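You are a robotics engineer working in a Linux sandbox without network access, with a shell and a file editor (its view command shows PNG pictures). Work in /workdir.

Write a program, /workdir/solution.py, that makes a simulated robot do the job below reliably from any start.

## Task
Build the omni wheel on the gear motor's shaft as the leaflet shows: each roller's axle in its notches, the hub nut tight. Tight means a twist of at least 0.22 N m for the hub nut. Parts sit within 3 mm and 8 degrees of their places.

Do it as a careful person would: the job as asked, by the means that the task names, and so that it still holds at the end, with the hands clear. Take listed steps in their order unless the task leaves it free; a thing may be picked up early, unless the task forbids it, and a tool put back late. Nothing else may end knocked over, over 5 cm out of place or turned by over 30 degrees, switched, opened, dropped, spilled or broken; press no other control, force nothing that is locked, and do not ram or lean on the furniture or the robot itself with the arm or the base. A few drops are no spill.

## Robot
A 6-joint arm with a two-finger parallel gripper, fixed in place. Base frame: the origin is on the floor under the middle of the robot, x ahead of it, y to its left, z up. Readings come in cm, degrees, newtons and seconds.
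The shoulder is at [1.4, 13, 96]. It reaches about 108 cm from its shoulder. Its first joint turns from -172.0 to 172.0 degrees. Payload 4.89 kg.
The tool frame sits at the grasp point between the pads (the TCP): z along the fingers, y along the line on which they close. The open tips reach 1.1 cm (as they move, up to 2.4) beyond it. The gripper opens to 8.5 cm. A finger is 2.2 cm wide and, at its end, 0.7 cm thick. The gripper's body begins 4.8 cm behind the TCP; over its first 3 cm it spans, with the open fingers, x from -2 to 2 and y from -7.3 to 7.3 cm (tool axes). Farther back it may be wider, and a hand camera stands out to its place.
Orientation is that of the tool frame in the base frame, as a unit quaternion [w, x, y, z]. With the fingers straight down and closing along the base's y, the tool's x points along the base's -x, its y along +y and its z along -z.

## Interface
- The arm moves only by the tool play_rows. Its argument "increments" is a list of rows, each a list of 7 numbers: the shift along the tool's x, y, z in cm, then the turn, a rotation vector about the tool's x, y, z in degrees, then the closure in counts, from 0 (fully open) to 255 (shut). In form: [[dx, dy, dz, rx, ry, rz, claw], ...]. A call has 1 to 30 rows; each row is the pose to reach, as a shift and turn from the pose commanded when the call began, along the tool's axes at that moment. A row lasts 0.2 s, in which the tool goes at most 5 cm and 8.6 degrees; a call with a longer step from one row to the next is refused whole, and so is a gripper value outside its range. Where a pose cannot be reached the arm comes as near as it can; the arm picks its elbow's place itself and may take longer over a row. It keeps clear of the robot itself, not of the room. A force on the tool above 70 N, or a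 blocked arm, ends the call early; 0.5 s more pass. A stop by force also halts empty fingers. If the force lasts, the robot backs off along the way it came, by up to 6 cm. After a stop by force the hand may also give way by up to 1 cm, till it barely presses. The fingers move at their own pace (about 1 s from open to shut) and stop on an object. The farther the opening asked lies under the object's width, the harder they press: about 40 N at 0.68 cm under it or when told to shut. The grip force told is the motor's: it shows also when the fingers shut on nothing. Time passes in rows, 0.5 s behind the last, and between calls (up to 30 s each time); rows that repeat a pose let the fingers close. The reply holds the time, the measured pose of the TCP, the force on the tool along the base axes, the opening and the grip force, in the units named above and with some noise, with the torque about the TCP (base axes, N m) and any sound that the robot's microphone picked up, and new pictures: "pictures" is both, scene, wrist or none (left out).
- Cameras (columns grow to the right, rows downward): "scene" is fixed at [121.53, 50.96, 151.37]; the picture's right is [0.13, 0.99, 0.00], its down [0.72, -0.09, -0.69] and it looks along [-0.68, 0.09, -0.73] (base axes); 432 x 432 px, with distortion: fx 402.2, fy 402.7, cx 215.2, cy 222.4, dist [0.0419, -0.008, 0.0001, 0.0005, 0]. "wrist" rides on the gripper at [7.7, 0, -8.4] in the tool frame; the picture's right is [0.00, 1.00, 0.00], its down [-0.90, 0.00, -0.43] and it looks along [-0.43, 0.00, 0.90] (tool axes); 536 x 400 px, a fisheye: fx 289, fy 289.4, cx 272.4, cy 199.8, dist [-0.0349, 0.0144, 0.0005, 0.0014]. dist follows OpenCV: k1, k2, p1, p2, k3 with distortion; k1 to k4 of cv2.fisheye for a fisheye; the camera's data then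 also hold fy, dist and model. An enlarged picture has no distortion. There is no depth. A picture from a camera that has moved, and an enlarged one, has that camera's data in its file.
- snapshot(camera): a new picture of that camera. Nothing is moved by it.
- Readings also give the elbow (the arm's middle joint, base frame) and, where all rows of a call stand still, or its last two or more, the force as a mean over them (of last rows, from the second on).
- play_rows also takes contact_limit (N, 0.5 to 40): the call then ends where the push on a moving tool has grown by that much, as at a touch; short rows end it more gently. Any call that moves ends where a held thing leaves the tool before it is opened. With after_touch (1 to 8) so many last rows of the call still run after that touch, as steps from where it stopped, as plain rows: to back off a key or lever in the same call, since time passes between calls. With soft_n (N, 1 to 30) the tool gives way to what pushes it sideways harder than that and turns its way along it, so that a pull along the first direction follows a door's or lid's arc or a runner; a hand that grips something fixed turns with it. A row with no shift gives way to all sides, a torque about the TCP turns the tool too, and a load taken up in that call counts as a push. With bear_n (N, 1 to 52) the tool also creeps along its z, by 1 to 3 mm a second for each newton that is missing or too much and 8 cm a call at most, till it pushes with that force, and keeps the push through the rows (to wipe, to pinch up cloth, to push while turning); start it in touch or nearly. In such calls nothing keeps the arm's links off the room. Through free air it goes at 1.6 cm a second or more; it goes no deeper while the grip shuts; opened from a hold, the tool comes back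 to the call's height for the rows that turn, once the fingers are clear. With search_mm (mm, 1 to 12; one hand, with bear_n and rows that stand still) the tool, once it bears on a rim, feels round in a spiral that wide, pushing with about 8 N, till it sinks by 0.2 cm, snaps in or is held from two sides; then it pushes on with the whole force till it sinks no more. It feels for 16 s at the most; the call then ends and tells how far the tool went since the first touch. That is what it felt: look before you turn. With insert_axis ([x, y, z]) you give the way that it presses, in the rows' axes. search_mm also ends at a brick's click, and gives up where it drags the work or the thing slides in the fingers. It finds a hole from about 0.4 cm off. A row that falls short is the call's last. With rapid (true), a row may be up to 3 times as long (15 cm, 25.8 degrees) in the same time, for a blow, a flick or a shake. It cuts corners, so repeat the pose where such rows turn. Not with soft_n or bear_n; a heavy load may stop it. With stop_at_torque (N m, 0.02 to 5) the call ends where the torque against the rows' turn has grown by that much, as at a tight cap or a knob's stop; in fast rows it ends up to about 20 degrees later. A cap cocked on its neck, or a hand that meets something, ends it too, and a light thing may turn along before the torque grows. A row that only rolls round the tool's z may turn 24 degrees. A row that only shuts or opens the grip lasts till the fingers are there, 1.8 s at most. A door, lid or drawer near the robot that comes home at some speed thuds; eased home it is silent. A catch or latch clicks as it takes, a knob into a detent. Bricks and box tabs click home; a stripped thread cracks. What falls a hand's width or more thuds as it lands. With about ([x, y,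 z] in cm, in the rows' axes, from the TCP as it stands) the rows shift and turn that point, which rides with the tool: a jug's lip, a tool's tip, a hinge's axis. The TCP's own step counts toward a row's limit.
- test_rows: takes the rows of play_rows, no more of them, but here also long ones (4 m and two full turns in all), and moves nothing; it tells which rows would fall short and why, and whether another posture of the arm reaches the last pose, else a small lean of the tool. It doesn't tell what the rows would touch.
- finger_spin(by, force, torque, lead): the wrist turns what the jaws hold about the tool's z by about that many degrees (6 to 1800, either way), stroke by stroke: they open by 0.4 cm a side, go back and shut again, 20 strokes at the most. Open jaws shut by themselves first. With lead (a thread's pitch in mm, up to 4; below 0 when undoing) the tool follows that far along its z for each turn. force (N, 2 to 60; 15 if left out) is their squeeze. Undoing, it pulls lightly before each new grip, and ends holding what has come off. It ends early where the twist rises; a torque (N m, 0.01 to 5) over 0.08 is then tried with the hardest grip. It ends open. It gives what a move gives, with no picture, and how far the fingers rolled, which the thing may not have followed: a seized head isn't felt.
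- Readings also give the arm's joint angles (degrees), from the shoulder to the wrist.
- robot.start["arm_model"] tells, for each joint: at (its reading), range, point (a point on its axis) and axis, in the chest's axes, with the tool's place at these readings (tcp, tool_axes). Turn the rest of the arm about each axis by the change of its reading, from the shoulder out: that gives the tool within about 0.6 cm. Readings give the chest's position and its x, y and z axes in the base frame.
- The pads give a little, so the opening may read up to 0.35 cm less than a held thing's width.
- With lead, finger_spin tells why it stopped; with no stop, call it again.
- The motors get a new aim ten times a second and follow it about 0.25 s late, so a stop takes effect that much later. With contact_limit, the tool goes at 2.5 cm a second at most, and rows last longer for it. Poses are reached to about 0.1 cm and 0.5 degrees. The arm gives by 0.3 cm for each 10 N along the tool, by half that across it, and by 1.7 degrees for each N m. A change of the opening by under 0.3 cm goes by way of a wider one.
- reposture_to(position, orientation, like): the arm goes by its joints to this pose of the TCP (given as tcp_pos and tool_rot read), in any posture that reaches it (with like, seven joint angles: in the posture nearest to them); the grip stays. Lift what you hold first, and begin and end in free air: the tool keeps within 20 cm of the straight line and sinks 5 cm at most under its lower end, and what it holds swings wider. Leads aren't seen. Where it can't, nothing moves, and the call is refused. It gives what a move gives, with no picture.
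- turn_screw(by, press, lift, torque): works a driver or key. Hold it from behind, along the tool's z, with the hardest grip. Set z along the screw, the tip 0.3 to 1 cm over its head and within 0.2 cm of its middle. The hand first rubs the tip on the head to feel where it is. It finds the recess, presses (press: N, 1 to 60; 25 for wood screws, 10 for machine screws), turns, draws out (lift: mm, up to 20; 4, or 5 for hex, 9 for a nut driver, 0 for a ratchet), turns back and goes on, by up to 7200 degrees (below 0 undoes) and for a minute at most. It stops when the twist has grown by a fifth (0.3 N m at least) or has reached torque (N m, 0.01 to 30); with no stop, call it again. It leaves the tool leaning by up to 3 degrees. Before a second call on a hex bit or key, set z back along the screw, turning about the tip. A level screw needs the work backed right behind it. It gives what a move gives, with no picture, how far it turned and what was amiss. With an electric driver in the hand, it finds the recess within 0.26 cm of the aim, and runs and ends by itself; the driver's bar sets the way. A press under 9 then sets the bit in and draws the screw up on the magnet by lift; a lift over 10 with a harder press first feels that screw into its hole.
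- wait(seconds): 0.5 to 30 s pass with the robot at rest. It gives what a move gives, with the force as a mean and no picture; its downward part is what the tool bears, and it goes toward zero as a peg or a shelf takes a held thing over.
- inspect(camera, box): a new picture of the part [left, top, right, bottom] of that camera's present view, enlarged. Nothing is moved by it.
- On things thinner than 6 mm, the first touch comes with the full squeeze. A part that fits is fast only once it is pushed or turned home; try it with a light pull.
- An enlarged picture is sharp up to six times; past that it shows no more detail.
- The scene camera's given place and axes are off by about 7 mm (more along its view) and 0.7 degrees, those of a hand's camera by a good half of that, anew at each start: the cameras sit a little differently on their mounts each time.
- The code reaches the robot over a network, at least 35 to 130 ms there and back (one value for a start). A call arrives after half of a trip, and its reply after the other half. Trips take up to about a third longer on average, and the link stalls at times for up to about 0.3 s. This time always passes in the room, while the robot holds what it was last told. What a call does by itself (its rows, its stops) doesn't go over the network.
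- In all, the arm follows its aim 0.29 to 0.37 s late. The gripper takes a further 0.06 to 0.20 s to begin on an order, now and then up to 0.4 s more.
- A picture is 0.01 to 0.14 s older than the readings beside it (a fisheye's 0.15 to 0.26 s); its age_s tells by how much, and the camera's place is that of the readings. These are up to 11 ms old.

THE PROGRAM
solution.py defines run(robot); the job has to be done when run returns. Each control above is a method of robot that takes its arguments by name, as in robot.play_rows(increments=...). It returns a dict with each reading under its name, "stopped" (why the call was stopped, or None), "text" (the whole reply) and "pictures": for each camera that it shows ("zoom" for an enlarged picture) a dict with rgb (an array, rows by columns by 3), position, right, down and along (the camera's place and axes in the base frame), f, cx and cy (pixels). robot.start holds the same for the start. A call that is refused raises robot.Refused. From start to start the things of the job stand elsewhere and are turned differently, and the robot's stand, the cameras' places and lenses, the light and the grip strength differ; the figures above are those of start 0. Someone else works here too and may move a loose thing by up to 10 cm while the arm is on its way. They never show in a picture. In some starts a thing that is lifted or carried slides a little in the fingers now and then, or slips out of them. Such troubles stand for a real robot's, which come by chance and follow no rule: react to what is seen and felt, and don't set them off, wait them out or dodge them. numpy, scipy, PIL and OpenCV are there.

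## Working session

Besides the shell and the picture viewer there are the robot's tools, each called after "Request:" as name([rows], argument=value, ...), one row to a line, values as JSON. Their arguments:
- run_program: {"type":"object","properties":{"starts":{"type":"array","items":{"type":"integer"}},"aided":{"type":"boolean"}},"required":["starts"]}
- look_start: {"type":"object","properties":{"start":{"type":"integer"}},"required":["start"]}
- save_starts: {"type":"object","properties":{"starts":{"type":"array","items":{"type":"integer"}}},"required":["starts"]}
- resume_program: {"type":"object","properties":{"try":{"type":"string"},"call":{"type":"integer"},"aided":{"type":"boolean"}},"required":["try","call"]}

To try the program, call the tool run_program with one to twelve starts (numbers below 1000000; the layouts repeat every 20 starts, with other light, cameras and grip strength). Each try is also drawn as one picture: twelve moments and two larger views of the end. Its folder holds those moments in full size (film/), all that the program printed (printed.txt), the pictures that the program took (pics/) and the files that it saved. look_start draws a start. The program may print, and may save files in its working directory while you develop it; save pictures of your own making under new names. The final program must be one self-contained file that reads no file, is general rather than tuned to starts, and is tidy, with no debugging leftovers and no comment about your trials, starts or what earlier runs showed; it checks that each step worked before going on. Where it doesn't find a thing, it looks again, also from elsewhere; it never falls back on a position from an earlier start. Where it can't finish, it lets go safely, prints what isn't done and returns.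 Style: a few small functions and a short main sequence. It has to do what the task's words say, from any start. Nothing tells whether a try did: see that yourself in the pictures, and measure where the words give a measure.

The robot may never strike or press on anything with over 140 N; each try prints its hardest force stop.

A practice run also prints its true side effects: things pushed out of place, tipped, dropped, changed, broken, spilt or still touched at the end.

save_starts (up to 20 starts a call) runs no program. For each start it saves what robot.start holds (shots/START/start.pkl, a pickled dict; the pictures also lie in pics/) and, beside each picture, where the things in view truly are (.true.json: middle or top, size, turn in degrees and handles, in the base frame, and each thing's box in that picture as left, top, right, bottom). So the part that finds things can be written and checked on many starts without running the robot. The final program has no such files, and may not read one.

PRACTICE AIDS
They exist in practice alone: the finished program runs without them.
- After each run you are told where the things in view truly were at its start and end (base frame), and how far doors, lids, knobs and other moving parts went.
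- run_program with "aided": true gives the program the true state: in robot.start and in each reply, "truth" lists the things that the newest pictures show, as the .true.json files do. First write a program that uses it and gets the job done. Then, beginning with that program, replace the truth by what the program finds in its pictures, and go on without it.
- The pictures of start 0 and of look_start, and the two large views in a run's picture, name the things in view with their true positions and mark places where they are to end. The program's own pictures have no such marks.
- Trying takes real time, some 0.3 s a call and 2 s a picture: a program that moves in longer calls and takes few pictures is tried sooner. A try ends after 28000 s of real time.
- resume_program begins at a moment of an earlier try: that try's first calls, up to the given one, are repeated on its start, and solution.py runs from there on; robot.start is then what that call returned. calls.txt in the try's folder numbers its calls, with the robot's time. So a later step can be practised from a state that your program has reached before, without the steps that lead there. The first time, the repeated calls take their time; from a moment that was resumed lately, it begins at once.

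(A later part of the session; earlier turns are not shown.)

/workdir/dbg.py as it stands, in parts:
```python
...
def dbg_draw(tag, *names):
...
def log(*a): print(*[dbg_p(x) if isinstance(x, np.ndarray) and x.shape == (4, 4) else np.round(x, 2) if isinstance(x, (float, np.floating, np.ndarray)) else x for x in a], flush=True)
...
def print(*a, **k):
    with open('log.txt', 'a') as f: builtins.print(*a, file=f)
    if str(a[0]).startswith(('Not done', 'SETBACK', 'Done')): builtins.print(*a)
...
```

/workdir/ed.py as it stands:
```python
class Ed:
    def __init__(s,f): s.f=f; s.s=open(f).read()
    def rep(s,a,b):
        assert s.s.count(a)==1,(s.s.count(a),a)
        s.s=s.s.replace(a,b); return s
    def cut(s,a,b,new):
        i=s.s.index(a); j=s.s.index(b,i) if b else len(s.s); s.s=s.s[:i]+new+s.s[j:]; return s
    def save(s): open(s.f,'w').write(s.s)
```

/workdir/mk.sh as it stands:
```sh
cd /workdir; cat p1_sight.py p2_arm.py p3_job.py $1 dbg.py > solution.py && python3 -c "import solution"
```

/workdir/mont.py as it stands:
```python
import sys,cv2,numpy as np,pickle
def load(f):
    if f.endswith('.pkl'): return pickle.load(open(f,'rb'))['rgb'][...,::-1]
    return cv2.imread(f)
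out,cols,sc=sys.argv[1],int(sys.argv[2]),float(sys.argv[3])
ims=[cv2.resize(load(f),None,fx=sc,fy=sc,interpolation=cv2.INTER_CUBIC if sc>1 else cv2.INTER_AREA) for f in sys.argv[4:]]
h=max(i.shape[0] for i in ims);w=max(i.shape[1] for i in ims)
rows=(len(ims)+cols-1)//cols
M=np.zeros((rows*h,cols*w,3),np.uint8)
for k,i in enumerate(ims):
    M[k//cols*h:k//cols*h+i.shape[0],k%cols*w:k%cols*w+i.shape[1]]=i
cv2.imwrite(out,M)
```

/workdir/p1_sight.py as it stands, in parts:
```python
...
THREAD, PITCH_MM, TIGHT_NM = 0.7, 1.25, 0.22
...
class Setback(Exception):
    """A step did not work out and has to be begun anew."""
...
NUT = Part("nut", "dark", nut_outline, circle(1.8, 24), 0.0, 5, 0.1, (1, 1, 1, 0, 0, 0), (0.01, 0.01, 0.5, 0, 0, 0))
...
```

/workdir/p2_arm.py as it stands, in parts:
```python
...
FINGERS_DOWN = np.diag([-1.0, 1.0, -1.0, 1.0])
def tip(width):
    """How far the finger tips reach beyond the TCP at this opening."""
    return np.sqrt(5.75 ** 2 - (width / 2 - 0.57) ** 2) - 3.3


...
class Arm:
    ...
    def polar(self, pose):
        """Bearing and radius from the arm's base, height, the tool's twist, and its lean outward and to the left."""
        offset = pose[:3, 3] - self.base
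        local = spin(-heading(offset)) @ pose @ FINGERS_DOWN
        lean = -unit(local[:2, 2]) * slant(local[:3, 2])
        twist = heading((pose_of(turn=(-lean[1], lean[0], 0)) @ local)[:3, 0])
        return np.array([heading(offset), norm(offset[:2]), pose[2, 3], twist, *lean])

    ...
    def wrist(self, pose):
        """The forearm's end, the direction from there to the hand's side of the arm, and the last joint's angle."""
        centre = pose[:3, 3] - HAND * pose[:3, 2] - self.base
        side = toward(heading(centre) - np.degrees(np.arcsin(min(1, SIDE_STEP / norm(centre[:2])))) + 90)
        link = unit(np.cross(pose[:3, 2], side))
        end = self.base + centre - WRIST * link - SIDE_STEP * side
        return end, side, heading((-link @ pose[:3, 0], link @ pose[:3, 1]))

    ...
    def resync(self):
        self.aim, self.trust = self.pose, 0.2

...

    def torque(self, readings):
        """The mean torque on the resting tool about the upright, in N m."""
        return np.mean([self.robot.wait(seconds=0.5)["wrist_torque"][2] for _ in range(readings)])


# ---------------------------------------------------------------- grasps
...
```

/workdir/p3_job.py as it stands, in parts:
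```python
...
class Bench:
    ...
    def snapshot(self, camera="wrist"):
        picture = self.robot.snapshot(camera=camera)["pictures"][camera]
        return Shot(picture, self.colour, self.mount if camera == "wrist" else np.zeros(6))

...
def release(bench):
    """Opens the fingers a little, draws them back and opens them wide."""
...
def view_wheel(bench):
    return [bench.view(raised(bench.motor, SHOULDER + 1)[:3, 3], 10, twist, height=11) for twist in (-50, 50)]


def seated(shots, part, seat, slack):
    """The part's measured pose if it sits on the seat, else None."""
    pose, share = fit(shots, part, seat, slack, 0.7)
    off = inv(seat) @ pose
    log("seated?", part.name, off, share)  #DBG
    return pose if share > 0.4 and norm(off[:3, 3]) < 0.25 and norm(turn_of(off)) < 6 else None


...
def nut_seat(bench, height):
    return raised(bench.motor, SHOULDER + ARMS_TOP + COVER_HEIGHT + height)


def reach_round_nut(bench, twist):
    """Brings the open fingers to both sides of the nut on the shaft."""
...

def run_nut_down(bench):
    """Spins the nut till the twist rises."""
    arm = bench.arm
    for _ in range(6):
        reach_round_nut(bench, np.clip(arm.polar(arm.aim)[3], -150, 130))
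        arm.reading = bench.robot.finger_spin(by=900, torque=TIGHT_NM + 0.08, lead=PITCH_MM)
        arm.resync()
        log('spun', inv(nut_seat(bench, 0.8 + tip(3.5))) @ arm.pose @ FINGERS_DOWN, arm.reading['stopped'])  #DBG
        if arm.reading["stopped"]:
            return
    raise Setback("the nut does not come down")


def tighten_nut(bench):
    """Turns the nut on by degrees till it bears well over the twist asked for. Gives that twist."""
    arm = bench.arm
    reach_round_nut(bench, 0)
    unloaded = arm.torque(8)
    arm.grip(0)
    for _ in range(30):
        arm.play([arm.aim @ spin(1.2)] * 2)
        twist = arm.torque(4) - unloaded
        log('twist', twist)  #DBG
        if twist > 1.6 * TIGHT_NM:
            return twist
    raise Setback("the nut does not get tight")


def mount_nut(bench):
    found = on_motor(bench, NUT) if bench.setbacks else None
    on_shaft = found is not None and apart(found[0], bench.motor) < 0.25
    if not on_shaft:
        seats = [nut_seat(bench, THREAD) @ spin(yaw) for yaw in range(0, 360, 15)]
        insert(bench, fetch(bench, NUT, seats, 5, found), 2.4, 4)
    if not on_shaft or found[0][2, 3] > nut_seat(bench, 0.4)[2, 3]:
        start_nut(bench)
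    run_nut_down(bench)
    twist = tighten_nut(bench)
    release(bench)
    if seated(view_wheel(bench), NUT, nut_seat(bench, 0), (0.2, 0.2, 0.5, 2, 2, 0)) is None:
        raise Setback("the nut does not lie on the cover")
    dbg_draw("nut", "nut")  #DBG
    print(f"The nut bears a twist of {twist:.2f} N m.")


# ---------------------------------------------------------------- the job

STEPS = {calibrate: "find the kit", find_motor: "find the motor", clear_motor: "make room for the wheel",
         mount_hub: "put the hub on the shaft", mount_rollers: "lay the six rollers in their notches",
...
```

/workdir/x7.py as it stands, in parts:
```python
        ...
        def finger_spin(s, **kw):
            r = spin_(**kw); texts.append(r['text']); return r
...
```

Request:
run_program(starts=[20,21,23,25,66,27,28,33,37,22,44,49])

```text
start 20: the program ran to its end; ended at 925 s after 469 calls; force stops 0; side effects: none; picture: runs/023_start20/film.png
truly, at the start (base frame, cm): notched hub middle [37.0, 71.1, 75.5], turned -128.0 degrees; hub cover middle [72.7, 74.7, 74.9], turned -103.0 degrees; roller middle [52.5, 59.0, 75.3], turned -148.0 degrees; roller middle [43.8, 48.7, 76.1], turned -30.0 degrees; roller middle [27.2, 52.4, 75.3], turned -21.0 degrees; roller middle [75.6, 62.0, 75.3], turned -54.0 degrees; roller middle [56.7, 74.0, 75.3], turned -42.0 degrees; roller middle [85.2, 51.3, 75.3], turned 52.0 degrees; hub nut middle [72.1, 47.1, 74.8], turned -109.0 degrees; camera mast middle [-3.2, 52.3, 79.9], turned 0.0 degrees; antenna middle [-8.5, 52.3, 79.2], turned -90.0 degrees; stop cap middle [9.5, 57.8, 75.2], turned 0.0 degrees; top deck middle [3.8, 71.8, 76.7], turned 0.0 degrees; stereo camera middle [8.5,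 51.3, 75.3], turned 0.0 degrees; long spacer middle [-17.5, 52.3, 77.3], turned 0.0 degrees; rover base middle [-19.0, 70.3, 82.0], turned 0.0 degrees
truly, at the end (base frame, cm): notched hub middle [53.0, 66.8, 83.1], turned -178.0 degrees; hub cover middle [53.0, 66.8, 83.7], turned -118.0 degrees; roller middle [47.0, 66.6, 82.4], turned -178.0 degrees; roller middle [50.2, 61.5, 82.4], turned -118.0 degrees; roller middle [49.7, 71.8, 82.4], turned -58.0 degrees; roller middle [55.7, 72.1, 82.4], turned -118.0 degrees; roller middle [56.2, 61.7, 82.4], turned -58.0 degrees; roller middle [59.0, 67.0, 82.4], turned -178.0 degrees; hub nut middle [53.0, 66.8, 85.5], turned -112.0 degrees; roller board middle [49.6, 52.2, 74.5], turned 4.0 degrees; leaflet middle [54.5, 98.0, 87.3], turned 10.0 degrees; laser scanner middle [19.5, 72.8, 75.9], turned 0.0 degrees; thumb nut middle [18.5, 63.8, 74.8], turned -90.0 degrees
SETBACK mount_hub the fingers missed the hub 99
Done: the wheel is built and its nut is tight.

start 21: the program ran to its end; ended at 2338 s after 1652 calls; force stops 0; side effects: none; picture: runs/023_start21/film.png
truly, at the start (base frame, cm): notched hub middle [33.1, 67.8, 75.5], turned -161.0 degrees; hub cover middle [77.0, 72.8, 74.9], turned 75.0 degrees; roller middle [26.4, 49.7, 75.3], turned -69.0 degrees; roller middle [60.6, 61.2, 75.3], turned -52.0 degrees; roller middle [42.9, 52.9, 76.2], turned -93.0 degrees; roller middle [58.3, 48.0, 76.1], turned 33.0 degrees; roller middle [57.7, 69.1, 75.9], turned 98.0 degrees; roller middle [48.4, 76.5, 75.3], turned 84.0 degrees; hub nut middle [78.8, 56.6, 74.8], turned 12.0 degrees; thumb nut middle [18.5, 51.8, 74.8], turned -90.0 degrees; stereo camera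 middle [8.5, 51.3, 75.3], turned 0.0 degrees; thumb nut middle [18.5, 57.8, 74.8], turned -90.0 degrees; camera mast middle [-3.2, 52.3, 79.9], turned 0.0 degrees
truly, at the end (base frame, cm): notched hub middle [53.0, 66.8, 83.1], turned 179.0 degrees; hub cover middle [53.0, 66.8, 83.7], turned 59.0 degrees; roller middle [59.0, 66.8, 82.4], turned -1.0 degrees; roller middle [55.9, 61.6, 82.4], turned -61.0 degrees; roller middle [56.0, 71.9, 82.4], turned -121.0 degrees; roller middle [49.9, 61.7, 82.4], turned -121.0 degrees; roller middle [47.0, 66.9, 82.4], turned 179.0 degrees; roller middle [50.0, 72.0, 82.4], turned 119.0 degrees; hub nut middle [53.0, 66.8, 85.5], turned -5.0 degrees; roller board middle [54.8, 51.5, 74.5], turned -3.0 degrees; leaflet middle [54.9, 94.0, 87.3], turned 0.0 degrees; laser scanner middle [19.5, 72.8, 75.9], turned 0.0 degrees
SETBACK mount_nut the nut does not get tight 577
SETBACK mount_nut the nut does not get tight 755
SETBACK mount_nut the nut does not get tight 933
SETBACK mount_nut the nut does not get tight 1111
SETBACK mount_nut the nut does not get tight 1289
SETBACK mount_nut the nut does not get tight 1467
SETBACK mount_nut the nut does not get tight 1645
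Not done: screw the nut tight. The trouble: the nut does not get tight.

start 23: the program ran to its end; ended at 1198 s after 756 calls; force stops 0; side effects: none; picture: runs/023_start23/film.png
truly, at the start (base frame, cm): notched hub middle [33.3, 71.1, 75.5], turned 30.0 degrees; hub cover middle [73.5, 73.5, 74.9], turned -44.0 degrees; roller middle [61.6, 60.6, 75.3], turned 170.0 degrees; roller middle [42.2, 47.5, 75.7], turned -12.0 degrees; roller middle [50.1, 49.5, 76.1], turned -72.0 degrees; roller middle [24.4, 49.7, 75.3], turned -37.0 degrees; roller middle [50.7, 62.8, 75.9], turned -124.0 degrees; roller middle [89.0, 57.8, 75.3], turned -139.0 degrees; hub nut middle [77.1, 59.6, 74.8], turned 145.0 degrees; thumb nut middle [18.5, 51.8, 74.8], turned -90.0 degrees; thumb nut middle [18.5, 57.8, 74.8], turned -90.0 degrees; camera mast middle [-3.2, 52.3, 79.9], turned 0.0 degrees; stop cap middle [9.5, 57.8, 75.2], turned 0.0 degrees; stereo camera middle [8.5, 51.3, 75.3], turned 0.0 degrees; thumb nut middle [18.5, 63.8, 74.8], turned -90.0 degrees; laser scanner middle [19.5, 72.8, 75.9], turned 0.0 degrees
truly, at the end (base frame, cm): notched hub middle [53.0, 66.8, 83.1], turned -1.0 degrees; hub cover middle [53.0, 66.8, 83.7], turned -62.0 degrees; roller middle [56.0, 61.5, 82.4], turned 119.0 degrees; roller middle [50.0, 61.6, 82.4], turned -121.0 degrees; roller middle [56.1, 71.9, 82.4], turned -121.0 degrees; roller middle [50.2, 72.0, 82.4], turned -61.0 degrees; roller middle [47.0, 66.9, 82.4], turned -1.0 degrees; roller middle [59.0, 66.6, 82.4], turned 179.0 degrees; hub nut middle [53.0, 66.8, 85.5], turned 96.0 degrees; roller board middle [49.0, 52.5, 74.5], turned 0.0 degrees; leaflet middle [50.5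, 98.1, 87.3], turned 5.0 degrees; laser scanner middle [19.5, 72.8, 75.9], turned 0.0 degrees; thumb nut middle [18.5, 63.8, 74.8], turned -90.0 degrees
SETBACK mount_rollers the roller is not where it was 123
SETBACK mount_nut the nut does not get tight 597
Done: the wheel is built and its nut is tight.

start 25: the program ran to its end; ended at 946 s after 533 calls; force stops 0; side effects: none; picture: runs/023_start25/film.png
truly, at the start (base frame, cm): notched hub middle [42.2, 67.9, 75.5], turned -2.0 degrees; hub cover middle [74.7, 67.2, 74.9], turned -107.0 degrees; roller middle [30.6, 48.1, 75.3], turned -150.0 degrees; roller middle [36.7, 55.8, 75.3], turned -178.0 degrees; roller middle [51.0, 47.5, 76.1], turned 0.0 degrees; roller middle [80.1, 48.4, 75.3], turned -87.0 degrees; roller middle [58.2, 72.9, 75.3], turned 45.0 degrees; roller middle [66.1, 53.9, 75.3], turned 15.0 degrees; hub nut middle [90.7, 57.5, 74.8], turned 39.0 degrees
truly, at the end (base frame, cm): notched hub middle [58.0, 61.8, 83.1], turned -60.0 degrees; hub cover middle [58.0, 61.8, 83.7], turned -120.0 degrees; roller middle [55.1, 67.0, 82.4], turned 120.0 degrees; roller middle [55.0, 56.6, 82.4], turned 60.0 degrees; roller middle [61.0, 67.0, 82.4], turned -120.0 degrees; roller middle [64.0, 61.7, 82.4], turned 0.0 degrees; roller middle [52.0, 61.8, 82.4], turned 0.0 degrees; roller middle [60.9, 56.6, 82.4], turned -60.0 degrees; hub nut middle [58.0, 61.8, 85.5], turned 45.0 degrees; roller board middle [54.0, 47.5, 74.5], turned 0.0 degrees; leaflet middle [66.8, 90.2, 87.3], turned 5.0 degrees; laser scanner middle [24.5, 67.8, 75.9], turned 0.0 degrees
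Done: the wheel is built and its nut is tight.

start 66: the program ran to its end; ended at 1330 s after 894 calls; force stops 0; side effects: none; picture: runs/023_start66/film.png
truly, at the start (base frame, cm): notched hub middle [69.1, 28.5, 75.5], turned 86.0 degrees; hub cover middle [97.2, 0.6, 74.9], turned -177.0 degrees; roller middle [52.0, 23.9, 75.3], turned -49.0 degrees; roller middle [76.6, 10.3, 75.9], turned -60.0 degrees; roller middle [52.1, 19.9, 75.3], turned -29.0 degrees; roller middle [61.1, 9.7, 76.2], turned -81.0 degrees; roller middle [79.4, 2.8, 75.5], turned 134.0 degrees; roller middle [88.9, -13.2, 75.3], turned -57.0 degrees; hub nut middle [91.5, 15.5, 74.8], turned 102.0 degrees; roller board middle [69.5, 5.1, 74.5], turned -45.0 degrees; thumb nut middle [46.2, 27.1, 74.8], turned -135.0 degrees; thumb nut middle [50.4, 31.3, 74.8], turned -135.0 degrees
truly, at the end (base frame, cm): notched hub middle [81.2, 13.3, 83.1], turned 76.0 degrees; hub cover middle [81.2, 13.3, 83.7], turned -164.0 degrees; roller middle [75.4, 11.7, 82.4], turned -163.0 degrees; roller middle [76.8, 17.5, 82.4], turned -44.0 degrees; roller middle [86.9, 15.0, 82.4], turned -164.0 degrees; roller middle [82.6, 19.1, 82.4], turned -104.0 degrees; roller middle [79.8, 7.5, 82.4], turned 76.0 degrees; roller middle [85.4, 9.1, 82.4], turned -44.0 degrees; hub nut middle [81.2, 13.3, 85.5], turned 56.0 degrees; roller board middle [69.5, 5.1, 74.5], turned -45.0 degrees; leaflet middle [100.9, 37.2, 87.3], turned -43.0 degrees; laser scanner middle [61.7, 41.2, 75.9], turned -45.0 degrees; thumb nut middle [54.7, 35.6, 74.8], turned -135.0 degrees
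SETBACK mount_nut the nut does not get tight 577
SETBACK mount_nut the nut does not get tight 755
Done: the wheel is built and its nut is tight.

start 27: the program ran to its end; ended at 2002 s after 1433 calls; force stops 0; side effects: none; picture: runs/023_start27/film.png
truly, at the start (base frame, cm): notched hub middle [28.2, 75.7, 75.5], turned -178.0 degrees; hub cover middle [58.8, 72.4, 74.9], turned 96.0 degrees; roller middle [22.8, 54.8, 76.1], turned -87.0 degrees; roller middle [45.2, 81.0, 75.3], turned 1.0 degrees; roller middle [17.1, 68.1, 75.3], turned 10.0 degrees; roller middle [76.6, 62.7, 75.3], turned 80.0 degrees; roller middle [50.4, 51.3, 75.3], turned -73.0 degrees; roller middle [37.3, 55.5, 76.1], turned -3.0 degrees; hub nut middle [67.5, 60.1, 74.8], turned 138.0 degrees; thumb nut middle [8.5, 56.8, 74.8], turned -90.0 degrees; thumb nut middle [8.5, 62.8, 74.8], turned -90.0 degrees; thumb nut middle [8.5, 68.8, 74.8], turned -90.0 degrees; roller board middle [40.4, 58.1, 74.5], turned 2.0 degrees; stop cap middle [-0.5, 62.8, 75.2], turned 0.0 degrees; stereo camera middle [-1.5, 56.3, 75.3], turned 0.0 degrees; laser scanner middle [9.5, 77.8, 75.9], turned 0.0 degrees
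truly, at the end (base frame, cm): notched hub middle [43.0, 71.8, 83.1], turned -180.0 degrees; hub cover middle [43.0, 71.8, 83.7], turned 120.0 degrees; roller middle [46.0, 77.0, 82.4], turned 60.0 degrees; roller middle [37.1, 71.7, 82.4], turned 0.0 degrees; roller middle [40.0, 76.9, 82.4], turned -59.0 degrees; roller middle [49.0, 71.8, 82.4], turned 180.0 degrees; roller middle [46.0, 66.6, 82.4], turned -59.0 degrees; roller middle [40.0, 66.6, 82.4], turned 60.0 degrees; hub nut middle [43.0, 71.8, 85.5], turned 139.0 degrees; roller board middle [40.4, 58.1, 74.5], turned 2.0 degrees; leaflet middle [49.8, 101.1, 87.3], turned -15.0 degrees; laser scanner middle [9.5, 77.8, 75.9], turned 0.0 degrees
SETBACK mount_nut the fingers missed the nut 315
SETBACK mount_nut the nut does not get tight 536
SETBACK mount_nut the nut does not get tight 714
SETBACK mount_nut the nut does not get tight 892
SETBACK mount_nut the nut does not get tight 1070
SETBACK mount_nut the nut does not get tight 1248
SETBACK mount_nut the nut does not get tight 1426
Not done: screw the nut tight. The trouble: the nut does not get tight.

start 28: the program ran to its end; ended at 920 s after 485 calls; force stops 0; side effects: none; picture: runs/023_start28/film.png
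truly, at the start (base frame, cm): notched hub middle [38.0, 68.6, 75.5], turned -86.0 degrees; hub cover middle [76.7, 64.0, 74.9], turned 171.0 degrees; roller middle [32.6, 52.6, 75.3], turned 155.0 degrees; roller middle [58.0, 45.2, 76.1], turned 34.0 degrees; roller middle [50.8, 59.2, 75.4], turned 83.0 degrees; roller middle [42.9, 49.9, 76.2], turned -142.0 degrees; roller middle [60.9, 56.8, 75.9], turned -86.0 degrees; roller middle [91.9, 56.2, 75.3], turned 109.0 degrees; hub nut middle [57.0, 74.8, 74.8], turned -29.0 degrees; roller board middle [57.8, 48.5, 74.5], turned 2.0 degrees
truly, at the end (base frame, cm): notched hub middle [58.0, 61.8, 83.1], turned -120.0 degrees; hub cover middle [58.1, 61.8, 83.7], turned 180.0 degrees; roller middle [61.0, 56.6, 82.4], turned 120.0 degrees; roller middle [54.9, 56.6, 82.4], turned -120.0 degrees; roller middle [55.0, 66.9, 82.4], turned -60.0 degrees; roller middle [61.0, 66.9, 82.4], turned 60.0 degrees; roller middle [52.0, 61.8, 82.4], turned -1.0 degrees; roller middle [64.0, 61.7, 82.4], turned 180.0 degrees; hub nut middle [58.0, 61.8, 85.5], turned -67.0 degrees; roller board middle [57.9, 48.5, 74.5], turned 2.0 degrees; leaflet middle [60.6, 90.9, 87.3], turned 5.0 degrees; laser scanner middle [24.5, 67.8, 75.9], turned 0.0 degrees; thumb nut middle [23.5, 58.8, 74.8], turned -90.0 degrees
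SETBACK clear_motor the roller is not where it was 42
Done: the wheel is built and its nut is tight.

start 33: the program ran to its end; ended at 878 s after 455 calls; force stops 0; side effects: none; picture: runs/023_start33/film.png
truly, at the start (base frame, cm): notched hub middle [72.4, -38.2, 75.5], turned 93.0 degrees; hub cover middle [45.9, -73.4, 74.9], turned 50.0 degrees; roller middle [54.2, -47.9, 75.9], turned 93.0 degrees; roller middle [55.7, -24.6, 75.3], turned -18.0 degrees; roller middle [51.5, -26.8, 75.3], turned -90.0 degrees; roller middle [52.4, -58.6, 75.3], turned -98.0 degrees; roller middle [60.2, -54.9, 75.9], turned 158.0 degrees; roller middle [43.6, -49.9, 76.1], turned 49.0 degrees; hub nut middle [32.1, -69.1, 74.8], turned -20.0 degrees; thumb nut middle [73.0, -14.4, 74.8], turned 135.0 degrees; stereo camera middle [79.8, -6.9, 75.3], turned -135.0 degrees; camera mast middle [88.7, 0.6, 79.9], turned -135.0 degrees
truly, at the end (base frame, cm): notched hub middle [59.2, -49.4, 83.1], turned 105.0 degrees; hub cover middle [59.2, -49.4, 83.7], turned 45.0 degrees; roller middle [54.9, -53.5, 82.4], turned 45.0 degrees; roller middle [57.8, -43.6, 82.4], turned -76.0 degrees; roller middle [53.4, -47.8, 82.4], turned 165.0 degrees; roller middle [60.8, -55.2, 82.4], turned 106.0 degrees; roller middle [63.4, -45.1, 82.4], turned -135.0 degrees; roller middle [65.1, -50.9, 82.4], turned -15.0 degrees; hub nut middle [59.3, -49.4, 85.5], turned -25.0 degrees; roller board middle [52.1, -35.8, 74.5], turned -135.0 degrees; leaflet middle [81.9, -71.5, 87.3], turned -121.0 degrees; laser scanner middle [87.2, -29.9, 75.9], turned -135.0 degrees; thumb nut middle [81.5, -22.8, 74.8], turned 135.0 degrees
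SETBACK mount_rollers the roller is not where it was 203
Done: the wheel is built and its nut is tight.

start 37: the program ran to its end; ended at 887 s after 539 calls; force stops 0; side effects: none; picture: runs/023_start37/film.png
truly, at the start (base frame, cm): notched hub middle [80.6, 14.6, 75.5], turned -56.0 degrees; hub cover middle [109.3, -23.9, 74.9], turned -45.0 degrees; roller middle [66.7, 9.4, 75.3], turned 36.0 degrees; roller middle [56.2, 6.7, 75.3], turned 44.0 degrees; roller middle [69.2, -10.1, 75.3], turned 37.0 degrees; roller middle [80.9, -7.5, 75.9], turned -49.0 degrees; roller middle [92.6, 1.1, 75.9], turned -113.0 degrees; roller middle [90.8, -25.0, 75.3], turned 44.0 degrees; hub nut middle [102.4, -7.8, 74.8], turned 42.0 degrees; camera mast middle [38.2, 28.6, 79.9], turned -45.0 degrees; top deck middle [57.0, 37.5, 76.7], turned -45.0 degrees; antenna middle [34.5, 32.4, 79.2], turned -135.0 degrees; rover base middle [39.8, 52.5, 82.0], turned -45.0 degrees; long spacer middle [28.1, 38.8, 77.3], turned -45.0 degrees; stop cap middle [51.1, 23.6, 75.2], turned -45.0 degrees; long spacer middle [25.0, 41.9, 77.3], turned -45.0 degrees
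truly, at the end (base frame, cm): notched hub middle [88.2, -0.8, 83.1], turned -45.0 degrees; hub cover middle [109.3, -23.9, 74.9], turned -45.0 degrees; roller middle [84.1, 3.4, 82.4], turned -45.0 degrees; roller middle [82.4, -2.3, 82.4], turned 15.0 degrees; roller middle [83.5, -0.5, 76.0], turned -61.0 degrees; roller middle [92.5, -5.2, 82.4], turned -45.0 degrees; roller middle [89.8, 4.9, 82.4], turned -105.0 degrees; roller middle [86.6, -6.5, 82.4], turned 75.0 degrees; hub nut middle [102.4, -7.8, 74.8], turned 42.0 degrees; camera mast middle [38.2, 28.6, 79.9], turned -45.0 degrees; stop cap middle [51.1, 23.6, 75.2], turned -45.0 degrees; stereo camera middle [45.8, 19.7, 75.3], turned -45.0 degrees; thumb nut middle [57.5, 17.2, 74.8], turned -135.0 degrees; thumb nut middle [61.7, 21.4, 74.8], turned -135.0 degrees; thumb nut middle [53.2, 13.0, 74.8], turned -135.0 degrees; top deck middle [57.0, 37.5, 76.7], turned -45.0 degrees
SETBACK mount_hub the hub is not where it was 89
SETBACK mount_rollers row 1: the held thing left the tool; the command 177
SETBACK mount_rollers row 7: the held thing left the tool; the command 231
SETBACK mount_rollers no loose roller is in sight 384
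SETBACK mount_rollers no loose roller is in sight 421
SETBACK mount_rollers no loose roller is in sight 458
SETBACK mount_rollers no loose roller is in sight 495
SETBACK mount_rollers no loose roller is in sight 532
Not done: lay the six rollers in their notches, put the cover on, screw the nut tight. The trouble: no loose roller is in sight.

start 22: the program ran to its end; ended at 1093 s after 617 calls; force stops 0; side effects: none; picture: runs/023_start22/film.png
truly, at the start (base frame, cm): notched hub middle [22.9, 67.1, 75.5], turned 25.0 degrees; hub cover middle [72.5, 58.9, 74.9], turned -116.0 degrees; roller middle [24.9, 43.9, 76.1], turned 75.0 degrees; roller middle [46.3, 58.2, 75.9], turned -163.0 degrees; roller middle [55.1, 66.4, 75.3], turned 130.0 degrees; roller middle [38.2, 62.2, 75.9], turned -71.0 degrees; roller middle [48.2, 43.7, 76.1], turned -76.0 degrees; roller middle [37.0, 70.1, 75.3], turned -142.0 degrees; hub nut middle [55.9, 57.1, 74.8], turned 68.0 degrees
truly, at the end (base frame, cm): notched hub middle [43.0, 61.8, 83.1], turned 1.0 degrees; hub cover middle [43.0, 61.8, 83.7], turned -119.0 degrees; roller middle [49.0, 61.9, 82.4], turned -179.0 degrees; roller middle [46.1, 56.7, 82.4], turned 121.0 degrees; roller middle [45.9, 67.1, 82.4], turned 61.0 degrees; roller middle [37.0, 61.7, 82.4], turned -179.0 degrees; roller middle [40.2, 56.5, 82.4], turned 61.0 degrees; roller middle [40.0, 66.9, 82.4], turned 121.0 degrees; hub nut middle [43.0, 61.8, 85.5], turned 84.0 degrees; roller board middle [37.4, 47.1, 74.5], turned 0.0 degrees; leaflet middle [47.8, 91.0, 87.3], turned -4.0 degrees; laser scanner middle [9.5, 67.8, 75.9], turned 0.0 degrees
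SETBACK mount_rollers the fingers missed the roller 149
SETBACK mount_nut the nut does not get tight 573
Done: the wheel is built and its nut is tight.

start 44: the program ran to its end; ended at 1062 s after 641 calls; force stops 0; side effects: none; picture: runs/023_start44/film.png
truly, at the start (base frame, cm): notched hub middle [32.2, 64.8, 75.5], turned -178.0 degrees; hub cover middle [72.0, 69.5, 74.9], turned -87.0 degrees; roller middle [24.9, 48.2, 75.3], turned -42.0 degrees; roller middle [44.2, 66.3, 75.3], turned -51.0 degrees; roller middle [47.3, 57.6, 75.7], turned 76.0 degrees; roller middle [64.5, 62.8, 75.4], turned -175.0 degrees; roller middle [58.4, 71.0, 75.3], turned -118.0 degrees; roller middle [71.9, 50.9, 75.3], turned 89.0 degrees; hub nut middle [84.4, 52.6, 74.8], turned 5.0 degrees; thumb nut middle [18.5, 46.8, 74.8], turned -90.0 degrees; thumb nut middle [18.5, 52.8, 74.8], turned -90.0 degrees; thumb nut middle [18.5, 58.8, 74.8], turned -90.0 degrees; stop cap middle [9.5, 52.8, 75.2], turned 0.0 degrees; laser scanner middle [19.5, 67.8, 75.9], turned 0.0 degrees; stereo camera middle [8.5, 46.3, 75.3], turned 0.0 degrees; roller board middle [49.0, 47.5, 74.5], turned 0.0 degrees
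truly, at the end (base frame, cm): notched hub middle [53.0, 61.8, 83.1], turned 120.0 degrees; hub cover middle [53.0, 61.8, 83.7], turned -60.0 degrees; roller middle [59.0, 61.7, 82.4], turned 0.0 degrees; roller middle [47.1, 61.8, 82.4], turned 0.0 degrees; roller middle [55.9, 56.5, 82.4], turned 119.0 degrees; roller middle [56.0, 67.0, 82.4], turned -120.0 degrees; roller middle [50.1, 67.1, 82.4], turned 120.0 degrees; roller middle [49.9, 56.7, 82.4], turned 60.0 degrees; hub nut middle [53.0, 61.8, 85.5], turned 0.0 degrees; roller board middle [49.0, 47.5, 74.5], turned 0.0 degrees; leaflet middle [45.8, 90.2, 87.3], turned 7.0 degrees; laser scanner middle [19.5, 67.8, 75.9], turned 0.0 degrees; thumb nut middle [18.5, 58.8, 74.8], turned -90.0 degrees
SETBACK clear_motor row 1: the held thing left the tool; the command 100
Done: the wheel is built and its nut is tight.

start 49: the program ran to its end; ended at 823 s after 432 calls; force stops 0; side effects: none; picture: runs/023_start49/film.png
truly, at the start (base frame, cm): notched hub middle [31.1, 56.6, 75.5], turned -13.0 degrees; hub cover middle [73.2, 61.5, 74.9], turned -89.0 degrees; roller middle [46.0, 46.8, 75.3], turned 68.0 degrees; roller middle [45.5, 64.7, 75.3], turned -116.0 degrees; roller middle [20.3, 40.5, 75.3], turned 57.0 degrees; roller middle [60.0, 59.2, 75.3], turned -6.0 degrees; roller middle [52.5, 43.0, 76.2], turned -27.0 degrees; roller middle [67.2, 36.2, 75.3], turned -65.0 degrees; hub nut middle [62.6, 50.6, 74.8], turned 148.0 degrees
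truly, at the end (base frame, cm): notched hub middle [48.0, 56.8, 83.1], turned -59.0 degrees; hub cover middle [48.0, 56.8, 83.7], turned -59.0 degrees; roller middle [42.0, 56.8, 82.4], turned -180.0 degrees; roller middle [45.0, 62.0, 82.4], turned -59.0 degrees; roller middle [45.1, 51.6, 82.4], turned -119.0 degrees; roller middle [51.1, 51.7, 82.4], turned -59.0 degrees; roller middle [50.9, 62.0, 82.4], turned -119.0 degrees; roller middle [54.0, 56.9, 82.4], turned 1.0 degrees; hub nut middle [48.0, 56.8, 85.5], turned 126.0 degrees; roller board middle [47.3, 41.5, 74.5], turned 4.0 degrees; leaflet middle [50.5, 87.9, 87.3], turned -10.0 degrees; laser scanner middle [14.5, 62.8, 75.9], turned 0.0 degrees; thumb nut middle [13.5, 53.8, 74.8], turned -90.0 degrees
Done: the wheel is built and its nut is tight.
```

```bash
cd /workdir; for s in 20 21 23 25 66 27 28 33 22 44 49; do echo -n "$s: "; awk '/^twist/{printf "%s ", substr($2,2)} /^spun/{if(p)printf "";} /SETBACK mount_nut the nut does not get/{printf "|\n    "; n++; if(n>=2) exit}' runs/023_start$s/log.txt; echo; done; grep -E "^spun|seated\? nut|on motor" runs/023_start21/log.txt | cut -c1-130 | head -14
```

```text
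20: 0.1 0.17 0.19 0.25 0.42 0.26 0.02 .11 .42 
21: .18 .24 .17 .23 .23 .2 .14 .15 .13 .11 .19 .12 .1 .09 .03 .07 .08 0.02 .02 0.02 0.06 0.06 0.01 0.08 0.15 0.17 0.13 0.14 .03 .19 |
    .16 .18 .22 .18 .17 .1 .16 .1 .06 .08 .06 .11 .17 .01 .06 .02 .04 .0 .0 0.04 0.01 0.02 0.04 0.09 0.11 0.16 0.2 0.2 0.03 .12 |
    
23: .18 .18 .2 .24 .19 .26 .25 .22 .2 .28 .22 .23 .26 .24 .23 .29 .25 .2 .19 .22 .27 .3 .28 .27 .29 .31 .29 .23 .23 .29 |
    .09 .12 .02 .03 .07 .09 .02 .02 0.02 .02 0.1 0.12 0.15 0.1 0.21 0.23 0.04 .12 .28 .25 .3 .35 .33 .38 
25: .14 .18 .23 .2 .09 .04 .1 .07 .18 .1 0.02 0.12 0.15 0.06 0.25 0.16 0.3 0.3 0.42 0.32 0.18 .09 .22 .37 
66: 0.07 0.06 0.09 0.08 0.16 0.09 0.15 0.2 0.12 .02 .13 .28 .26 .26 .26 .27 .3 .25 .16 .26 .21 .25 .18 .16 .23 .13 .09 .15 .15 .15 |
    0.0 .01 .0 0.06 0.05 0.05 0.06 0.09 0.11 0.12 0.1 0.11 0.19 0.16 .04 .18 .29 .33 .3 .26 .29 .31 .23 .25 .25 .22 .22 .21 .22 .18 |
    
27: .16 .23 .18 .14 .19 .16 .14 .12 .12 .14 .13 .12 .01 .02 0.01 0.03 0.07 0.09 0.04 0.13 0.12 0.09 0.12 0.16 0.17 0.05 0.06 .22 .32 .32 |
    .2 .35 .16 .21 .25 .21 .21 .08 .08 .11 .11 .04 .08 .05 .05 0.12 0.04 0.01 .03 0.06 0.12 0.15 0.16 0.07 0.18 0.22 0.13 .02 .2 .32 |
    
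28: .06 .18 .25 .27 .31 .3 .39 
33: 0.23 0.25 .06 .17 .37 
22: .2 .29 .29 .22 .25 .19 .16 .2 .29 .19 .2 .15 .19 .22 .19 .14 .1 .13 .05 0.02 0.02 0.03 0.09 0.17 0.18 0.09 0.18 0.21 0.25 0.35 |
    .44 
44: .09 .16 .05 .06 .09 .08 .07 .01 .0 0.05 0.03 0.11 0.07 0.13 0.19 0.24 0.19 0.27 0.16 .08 .18 .25 .24 .27 .34 .23 .38 
49: .27 .26 .39 
spun [-0.05 -0.11 -0.17 | -115.5 -0.1 0.6] None
spun [-0.01 -0.01 -0.24 | -115.6 -0.3 0.6] None
spun [-0.01 -0.03 -0.03 | -12.0 0.1 0.1] the twist at the wrist rose to the torque asked for
on motor? [53.03 66.75 84.66 | 2.9 -3.0 -5.6] 0.91
on motor? [53.03 66.75 84.66 | 2.5 -2.9 -5.7] 0.89
on motor? [53.03 66.74 84.66 | -1.0 -3.0 -5.7] 0.92
spun [-0.00 0.00 0.09 | 73.6 -0.1 0.1] the twist at the wrist rose to the torque asked for
on motor? [53.00 66.79 84.65 | 3.1 -0.5 -2.0] 0.93
on motor? [53.00 66.80 84.65 | 2.3 -0.5 -1.2] 0.93
on motor? [53.00 66.80 84.65 | 4.0 -0.4 -1.7] 0.93
spun [-0.00 -0.08 0.01 | 74.8 0.4 -0.0] the twist at the wrist rose to the torque asked for
on motor? [53.01 66.77 84.63 | -1.5 -0.8 -2.3] 0.93
on motor? [53.01 66.77 84.63 | -1.7 -0.7 -2.4] 0.93
on motor? [53.03 66.76 84.64 | 1.6 -1.6 -3.2] 0.97
```

```bash
cd /workdir && for s in 21 27; do grep finger_spin runs/023_start$s/calls.txt | head -4 | tr '\n' ';'; ls runs/023_start$s/state* | tr '\n' ' '; echo; done; cat > x6.py <<'EOF'

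def run(robot):
    def yaw():
        T = robot.snapshot(camera='wrist')['truth']; T = T['things'] if isinstance(T, dict) else T
        return [(t['yaw']) for t in T if t['name'] == 'hub nut'], [(t['yaw']) for t in T if t['name'] == 'hub cover']
    for tq in (0.12, 0.22, 0.30, 0.30, 0.36, 0.42, 0.5, 0.6):
        for _ in range(3):
            r = robot.finger_spin(by=900 if tq < 0.2 else 120, torque=tq, lead=1.25 if tq < 0.2 else 0.01)
            if r['stopped'] or tq > 0.2: break
        builtins.print(tq, r['text'].split('fingers rolled:')[1].replace('\n', ' ')[:90], yaw())
EOF
sh mk.sh x6.py
```

```text
406 708.3 s finger_spin;410 777.1 s finger_spin;414 807.3 s finger_spin;592 1027.2 s finger_spin;runs/023_start21/state0.pk runs/023_start21/state109.pk runs/023_start21/state126.pk runs/023_start21/state139.pk runs/023_start21/state159.pk runs/023_start21/state188.pk runs/023_start21/state21.pk runs/023_start21/state217.pk runs/023_start21/state246.pk runs/023_start21/state275.pk runs/023_start21/state304.pk runs/023_start21/state317.pk runs/023_start21/state333.pk runs/023_start21/state346.pk runs/023_start21/state38.pk runs/023_start21/state389.pk 
365 666.0 s finger_spin;369 736.7 s finger_spin;373 773.1 s finger_spin;551 980.6 s finger_spin;runs/023_start27/state0.pk runs/023_start27/state110.pk runs/023_start27/state140.pk runs/023_start27/state169.pk runs/023_start27/state199.pk runs/023_start27/state21.pk runs/023_start27/state228.pk runs/023_start27/state257.pk runs/023_start27/state270.pk runs/023_start27/state287.pk runs/023_start27/state300.pk runs/023_start27/state348.pk runs/023_start27/state38.pk runs/023_start27/state60.pk runs/023_start27/state77.pk runs/023_start27/state90.pk 
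```

Request:
resume_program(try="023_start21", call=413, aided=true)

```text
start 21: the program ran to its end; ended at 894 s after 16 calls; force stops 0; side effects: none; picture: runs/024_start21/film.png
truly, at the start (base frame, cm): notched hub middle [33.1, 67.8, 75.5], turned -161.0 degrees; hub cover middle [77.0, 72.8, 74.9], turned 75.0 degrees; roller middle [26.4, 49.7, 75.3], turned -69.0 degrees; roller middle [60.6, 61.2, 75.3], turned -52.0 degrees; roller middle [42.9, 52.9, 76.2], turned -93.0 degrees; roller middle [58.3, 48.0, 76.1], turned 33.0 degrees; roller middle [57.7, 69.1, 75.9], turned 98.0 degrees; roller middle [48.4, 76.5, 75.3], turned 84.0 degrees; hub nut middle [78.8, 56.6, 74.8], turned 12.0 degrees; thumb nut middle [18.5, 51.8, 74.8], turned -90.0 degrees; stereo camera middle [8.5, 51.3, 75.3], turned 0.0 degrees; thumb nut middle [18.5, 57.8, 74.8], turned -90.0 degrees; camera mast middle [-3.2, 52.3, 79.9], turned 0.0 degrees
truly, at the end (base frame, cm): notched hub middle [53.0, 66.8, 83.1], turned 180.0 degrees; hub cover middle [53.0, 66.8, 83.7], turned 60.0 degrees; roller middle [59.0, 66.8, 82.4], turned 0.0 degrees; roller middle [56.0, 61.6, 82.4], turned -60.0 degrees; roller middle [56.0, 72.0, 82.4], turned -120.0 degrees; roller middle [50.0, 61.7, 82.4], turned -120.0 degrees; roller middle [47.0, 66.8, 82.4], turned 180.0 degrees; roller middle [50.0, 71.9, 82.4], turned 120.0 degrees; hub nut middle [53.0, 66.8, 85.5], turned -1.0 degrees; roller board middle [54.8, 51.5, 74.5], turned -3.0 degrees; leaflet middle [54.9, 94.0, 87.3], turned 0.0 degrees; laser scanner middle [19.5, 72.8, 75.9], turned 0.0 degrees; thumb nut middle [18.5, 63.8, 74.8], turned -90.0 degrees; thumb nut middle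 [18.5, 57.8, 74.8], turned -90.0 degrees; thumb nut middle [18.5, 51.8, 74.8], turned -90.0 degrees
0.12  102.0 strokes: 3 stopped: the twist at the wrist rose to the torque asked for ([14.0], [60.0])
0.22  8.0 strokes: 2 stopped: the twist at the wrist rose to the torque asked for ([11.0], [60.0])
0.3  0.0 strokes: 2 stopped: the twist at the wrist rose to the torque asked for ([7.0], [60.0])
0.3  0.0 strokes: 2 stopped: the twist at the wrist rose to the torque asked for ([4.0], [60.0])
0.36  0.0 strokes: 2 stopped: the twist at the wrist rose to the torque asked for ([1.0], [60.0])
0.42  0.0 strokes: 2 stopped: the twist at the wrist rose to the torque asked for ([0.0], [60.0])
0.5  0.0 strokes: 2 stopped: the twist at the wrist rose to the torque asked for ([0.0], [60.0])
0.6  120.0 strokes: 2 ([-1.0], [60.0])
```

```bash
cd /workdir && python3 - <<'EOF'
from ed import Ed
e=Ed('p2_arm.py')
e.rep('''
    def torque(self, readings):
        """The mean torque on the resting tool about the upright, in N m."""
        return np.mean([self.robot.wait(seconds=0.5)["wrist_torque"][2] for _ in range(readings)])
''','').save()
e=Ed('p3_job.py')
e.cut('def run_nut_down(bench):','def mount_nut(bench):','''def spin_nut(bench, degrees, torque):
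    """Turns the nut on; tells whether the twist has reached the torque."""
    arm = bench.arm
    reach_round_nut(bench, np.clip(arm.polar(arm.aim)[3], -150, 130))
    arm.reading = bench.robot.finger_spin(by=degrees, torque=torque, lead=PITCH_MM)
    arm.resync()
    log('spun', inv(nut_seat(bench, 0.8 + tip(3.5))) @ arm.pose @ FINGERS_DOWN, arm.reading['stopped'])  #DBG
    return "torque asked" in (arm.reading["stopped"] or "")


def tighten_nut(bench):
    """Runs the nut down till it is tight, gives it a firmer last turn, and checks that it lies on the cover."""
    if not any(spin_nut(bench, 900, 1.4 * TIGHT_NM) for _ in range(6)):
        raise Setback("the nut does not get tight")
    spin_nut(bench, 30, 1.9 * TIGHT_NM)
    release(bench)
    if seated(view_wheel(bench), NUT, nut_seat(bench, 0), (0.2, 0.2, 0.5, 2, 2, 0)) is None:
        raise Setback("the nut does not lie on the cover")
    dbg_draw("nut", "nut")  #DBG


''')
e.cut('    run_nut_down(bench)\n','\n\n# ---------------------------------------------------------------- the job','    tighten_nut(bench)\n')
e.save()
EOF
sh mk.sh; grep -nE "SETBACK|saved|left the tool|^grasp|^hold|^aside|^locate" runs/023_start37/log.txt | sed -n 12,48p | cut -c1-170; sed -n '170,178p;222,233p' runs/023_start37/calls.txt | tr '\n' ';'
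```

```text
35:saved 83 None
36:locate hub [80.56 14.67 73.97 | 34.3 0.2 -0.2] 0.97
37:grasp 0.02 [0.00 0.00 3.85 | 0.0 0.0 0.0] 4.0 6.38
39:SETBACK mount_hub the hub is not where it was 89
40:locate hub [85.28 16.30 73.95 | 34.9 0.1 -0.1] 0.97
41:locate hub [85.31 16.29 73.98 | 34.9 0.1 -0.1] 0.97
42:grasp 0.17 [0.00 0.00 3.85 | -60.0 0.0 0.0] 4.0 4.32
46:saved 117 hub
47:hold [0.03 0.03 0.01 | -0.1 -0.1 -0.0] 0.68
54:saved 131 None
56:locate roller [79.03 27.51 75.14 | 176.4 -2.7 0.0] 1.0
57:grasp 0.02 [0.00 0.00 1.40 | 180.0 0.0 0.0] 3.8 5.61
61:saved 151 roller
62:hold [-0.04 -0.03 0.01 | 0.2 0.3 0.0] 0.87
67:locate roller [75.22 4.40 75.07 | 48.3 3.1 0.0] 1.0
68:grasp 0.74 [0.00 0.38 1.79 | 0.0 0.0 -12.0] 3.8 0.58
72:   t=280 [74.16, 5.31, 81.71] [] stopped: row 1: the held thing left the tool; the c F [-0.2, -0.3, 0.2] miss [0.85 1.23 -0.33 | -0.1 0.2 0.2]
73:SETBACK mount_rollers row 1: the held thing left the tool; the command 177
76:locate roller [66.73 9.36 75.14 | 127.0 -3.6 0.0] 1.0
77:grasp 1.19 [-0.00 -0.38 1.79 | 180.0 0.0 -12.0] 3.8 0.52
81:saved 203 roller
82:hold [0.04 -0.03 0.09 | -0.4 -1.4 0.0] 0.78
88:locate roller [69.24 -10.08 75.20 | 127.1 -3.3 0.0] 1.0
89:grasp 0.91 [0.00 0.38 1.79 | 180.0 0.0 12.0] 3.8 0.49
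93:   t=368 [85.69, -6.88, 90.35] [] stopped: row 7: the held thing left the tool; the c F [0.0, 0.6, 0.1] miss [0.86 -0.55 0.05 | 3.7 -0.3 -0.9]
94:SETBACK mount_rollers row 7: the held thing left the tool; the command 231
98:locate roller [90.82 -24.96 75.19 | 134.0 -2.1 0.0] 1.0
99:grasp 0.53 [0.00 0.00 1.40 | 180.0 0.0 0.0] 3.8 3.62
103:saved 257 roller
104:hold [-0.01 -0.03 0.10 | 0.2 -2.9 -0.0] 0.86
111:locate roller [56.23 6.73 75.11 | 134.2 -3.4 0.0] 1.0
112:grasp 0.24 [0.00 0.00 1.40 | 180.0 0.0 0.0] 3.8 4.28
116:saved 286 roller
117:hold [-0.08 -0.04 0.01 | -0.3 -0.7 0.0] 0.8
125:locate roller [50.89 23.45 76.68 | 30.3 67.1 -0.0] 0.88
127:locate roller [74.94 4.76 75.15 | 48.6 3.1 0.0] 1.0
128:grasp 0.92 [0.00 0.38 1.79 | 0.0 0.0 -12.0] 3.8 0.9
170 269.7 s play_rows;171 270.8 s play_rows;172 272.2 s play_rows;173 274.5 s play_rows;174 276.3 s play_rows;175 277.4 s play_rows;176 279.0 s play_rows;177 279.7 s play_rows;178 280.9 s play_rows;222 353.6 s play_rows;223 354.7 s play_rows;224 356.3 s play_rows;225 358.6 s play_rows;226 360.0 s play_rows;227 361.1 s play_rows;228 362.7 s play_rows;229 364.2 s play_rows;230 365.6 s play_rows;231 367.8 s play_rows;232 369.3 s play_rows;233 370.5 s play_rows;
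```

```bash
cd /workdir && ls runs/023_start37/dbg | tail -32 | tr '\n' ' '; ls runs/023_start37/film; python3 - <<'EOF'
import cv2,glob
fs=sorted(glob.glob('/workdir/runs/023_start37/pics/*wrist.png'))
print(len(fs), fs[-12:])
EOF
```

```text
042_locate.jpg 043_obst.jpg 044_close.jpg 045_hold.jpg 046_rollers.jpg 047_locate.jpg 048_obst.jpg 049_close.jpg 050_hold.jpg 051_rollers.jpg 052_locate.jpg 053_chart.jpg 054_locate.jpg 055_obst.jpg 056_close.jpg 057_hold.jpg 058_rollers.jpg 059_locate.jpg 060_chart.jpg 061_locate.jpg 062_rollers.jpg 063_chart.jpg 064_locate.jpg 065_rollers.jpg 066_chart.jpg 067_locate.jpg 068_rollers.jpg 069_chart.jpg 070_locate.jpg 071_rollers.jpg 072_chart.jpg 073_locate.jpg 00_0s.png
01_30s.png
02_72s.png
03_105s.png
04_148s.png
05_209s.png
06_292s.png
07_404s.png
08_564s.png
09_664s.png
10_784s.png
11_887s.png
74 ['/workdir/runs/023_start37/pics/544_wrist.png', '/workdir/runs/023_start37/pics/561_wrist.png', '/workdir/runs/023_start37/pics/563_wrist.png', '/workdir/runs/023_start37/pics/565_wrist.png', '/workdir/runs/023_start37/pics/567_wrist.png', '/workdir/runs/023_start37/pics/569_wrist.png', '/workdir/runs/023_start37/pics/571_wrist.png', '/workdir/runs/023_start37/pics/573_wrist.png', '/workdir/runs/023_start37/pics/575_wrist.png', '/workdir/runs/023_start37/pics/578_wrist.png', '/workdir/runs/023_start37/pics/580_wrist.png', '/workdir/runs/023_start37/pics/582_wrist.png']
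```

```bash
cd /workdir && R=runs/023_start37; python3 mont.py v/m.png 3 0.9 $R/pics/561_wrist.png $R/pics/563_wrist.png $R/pics/565_wrist.png $R/pics/573_wrist.png $R/pics/582_wrist.png $R/film/11_887s.png; python3 -c "
import cv2; print(cv2.imread('/workdir/v/m.png').shape)"
```

```text
(720, 1728, 3)
```

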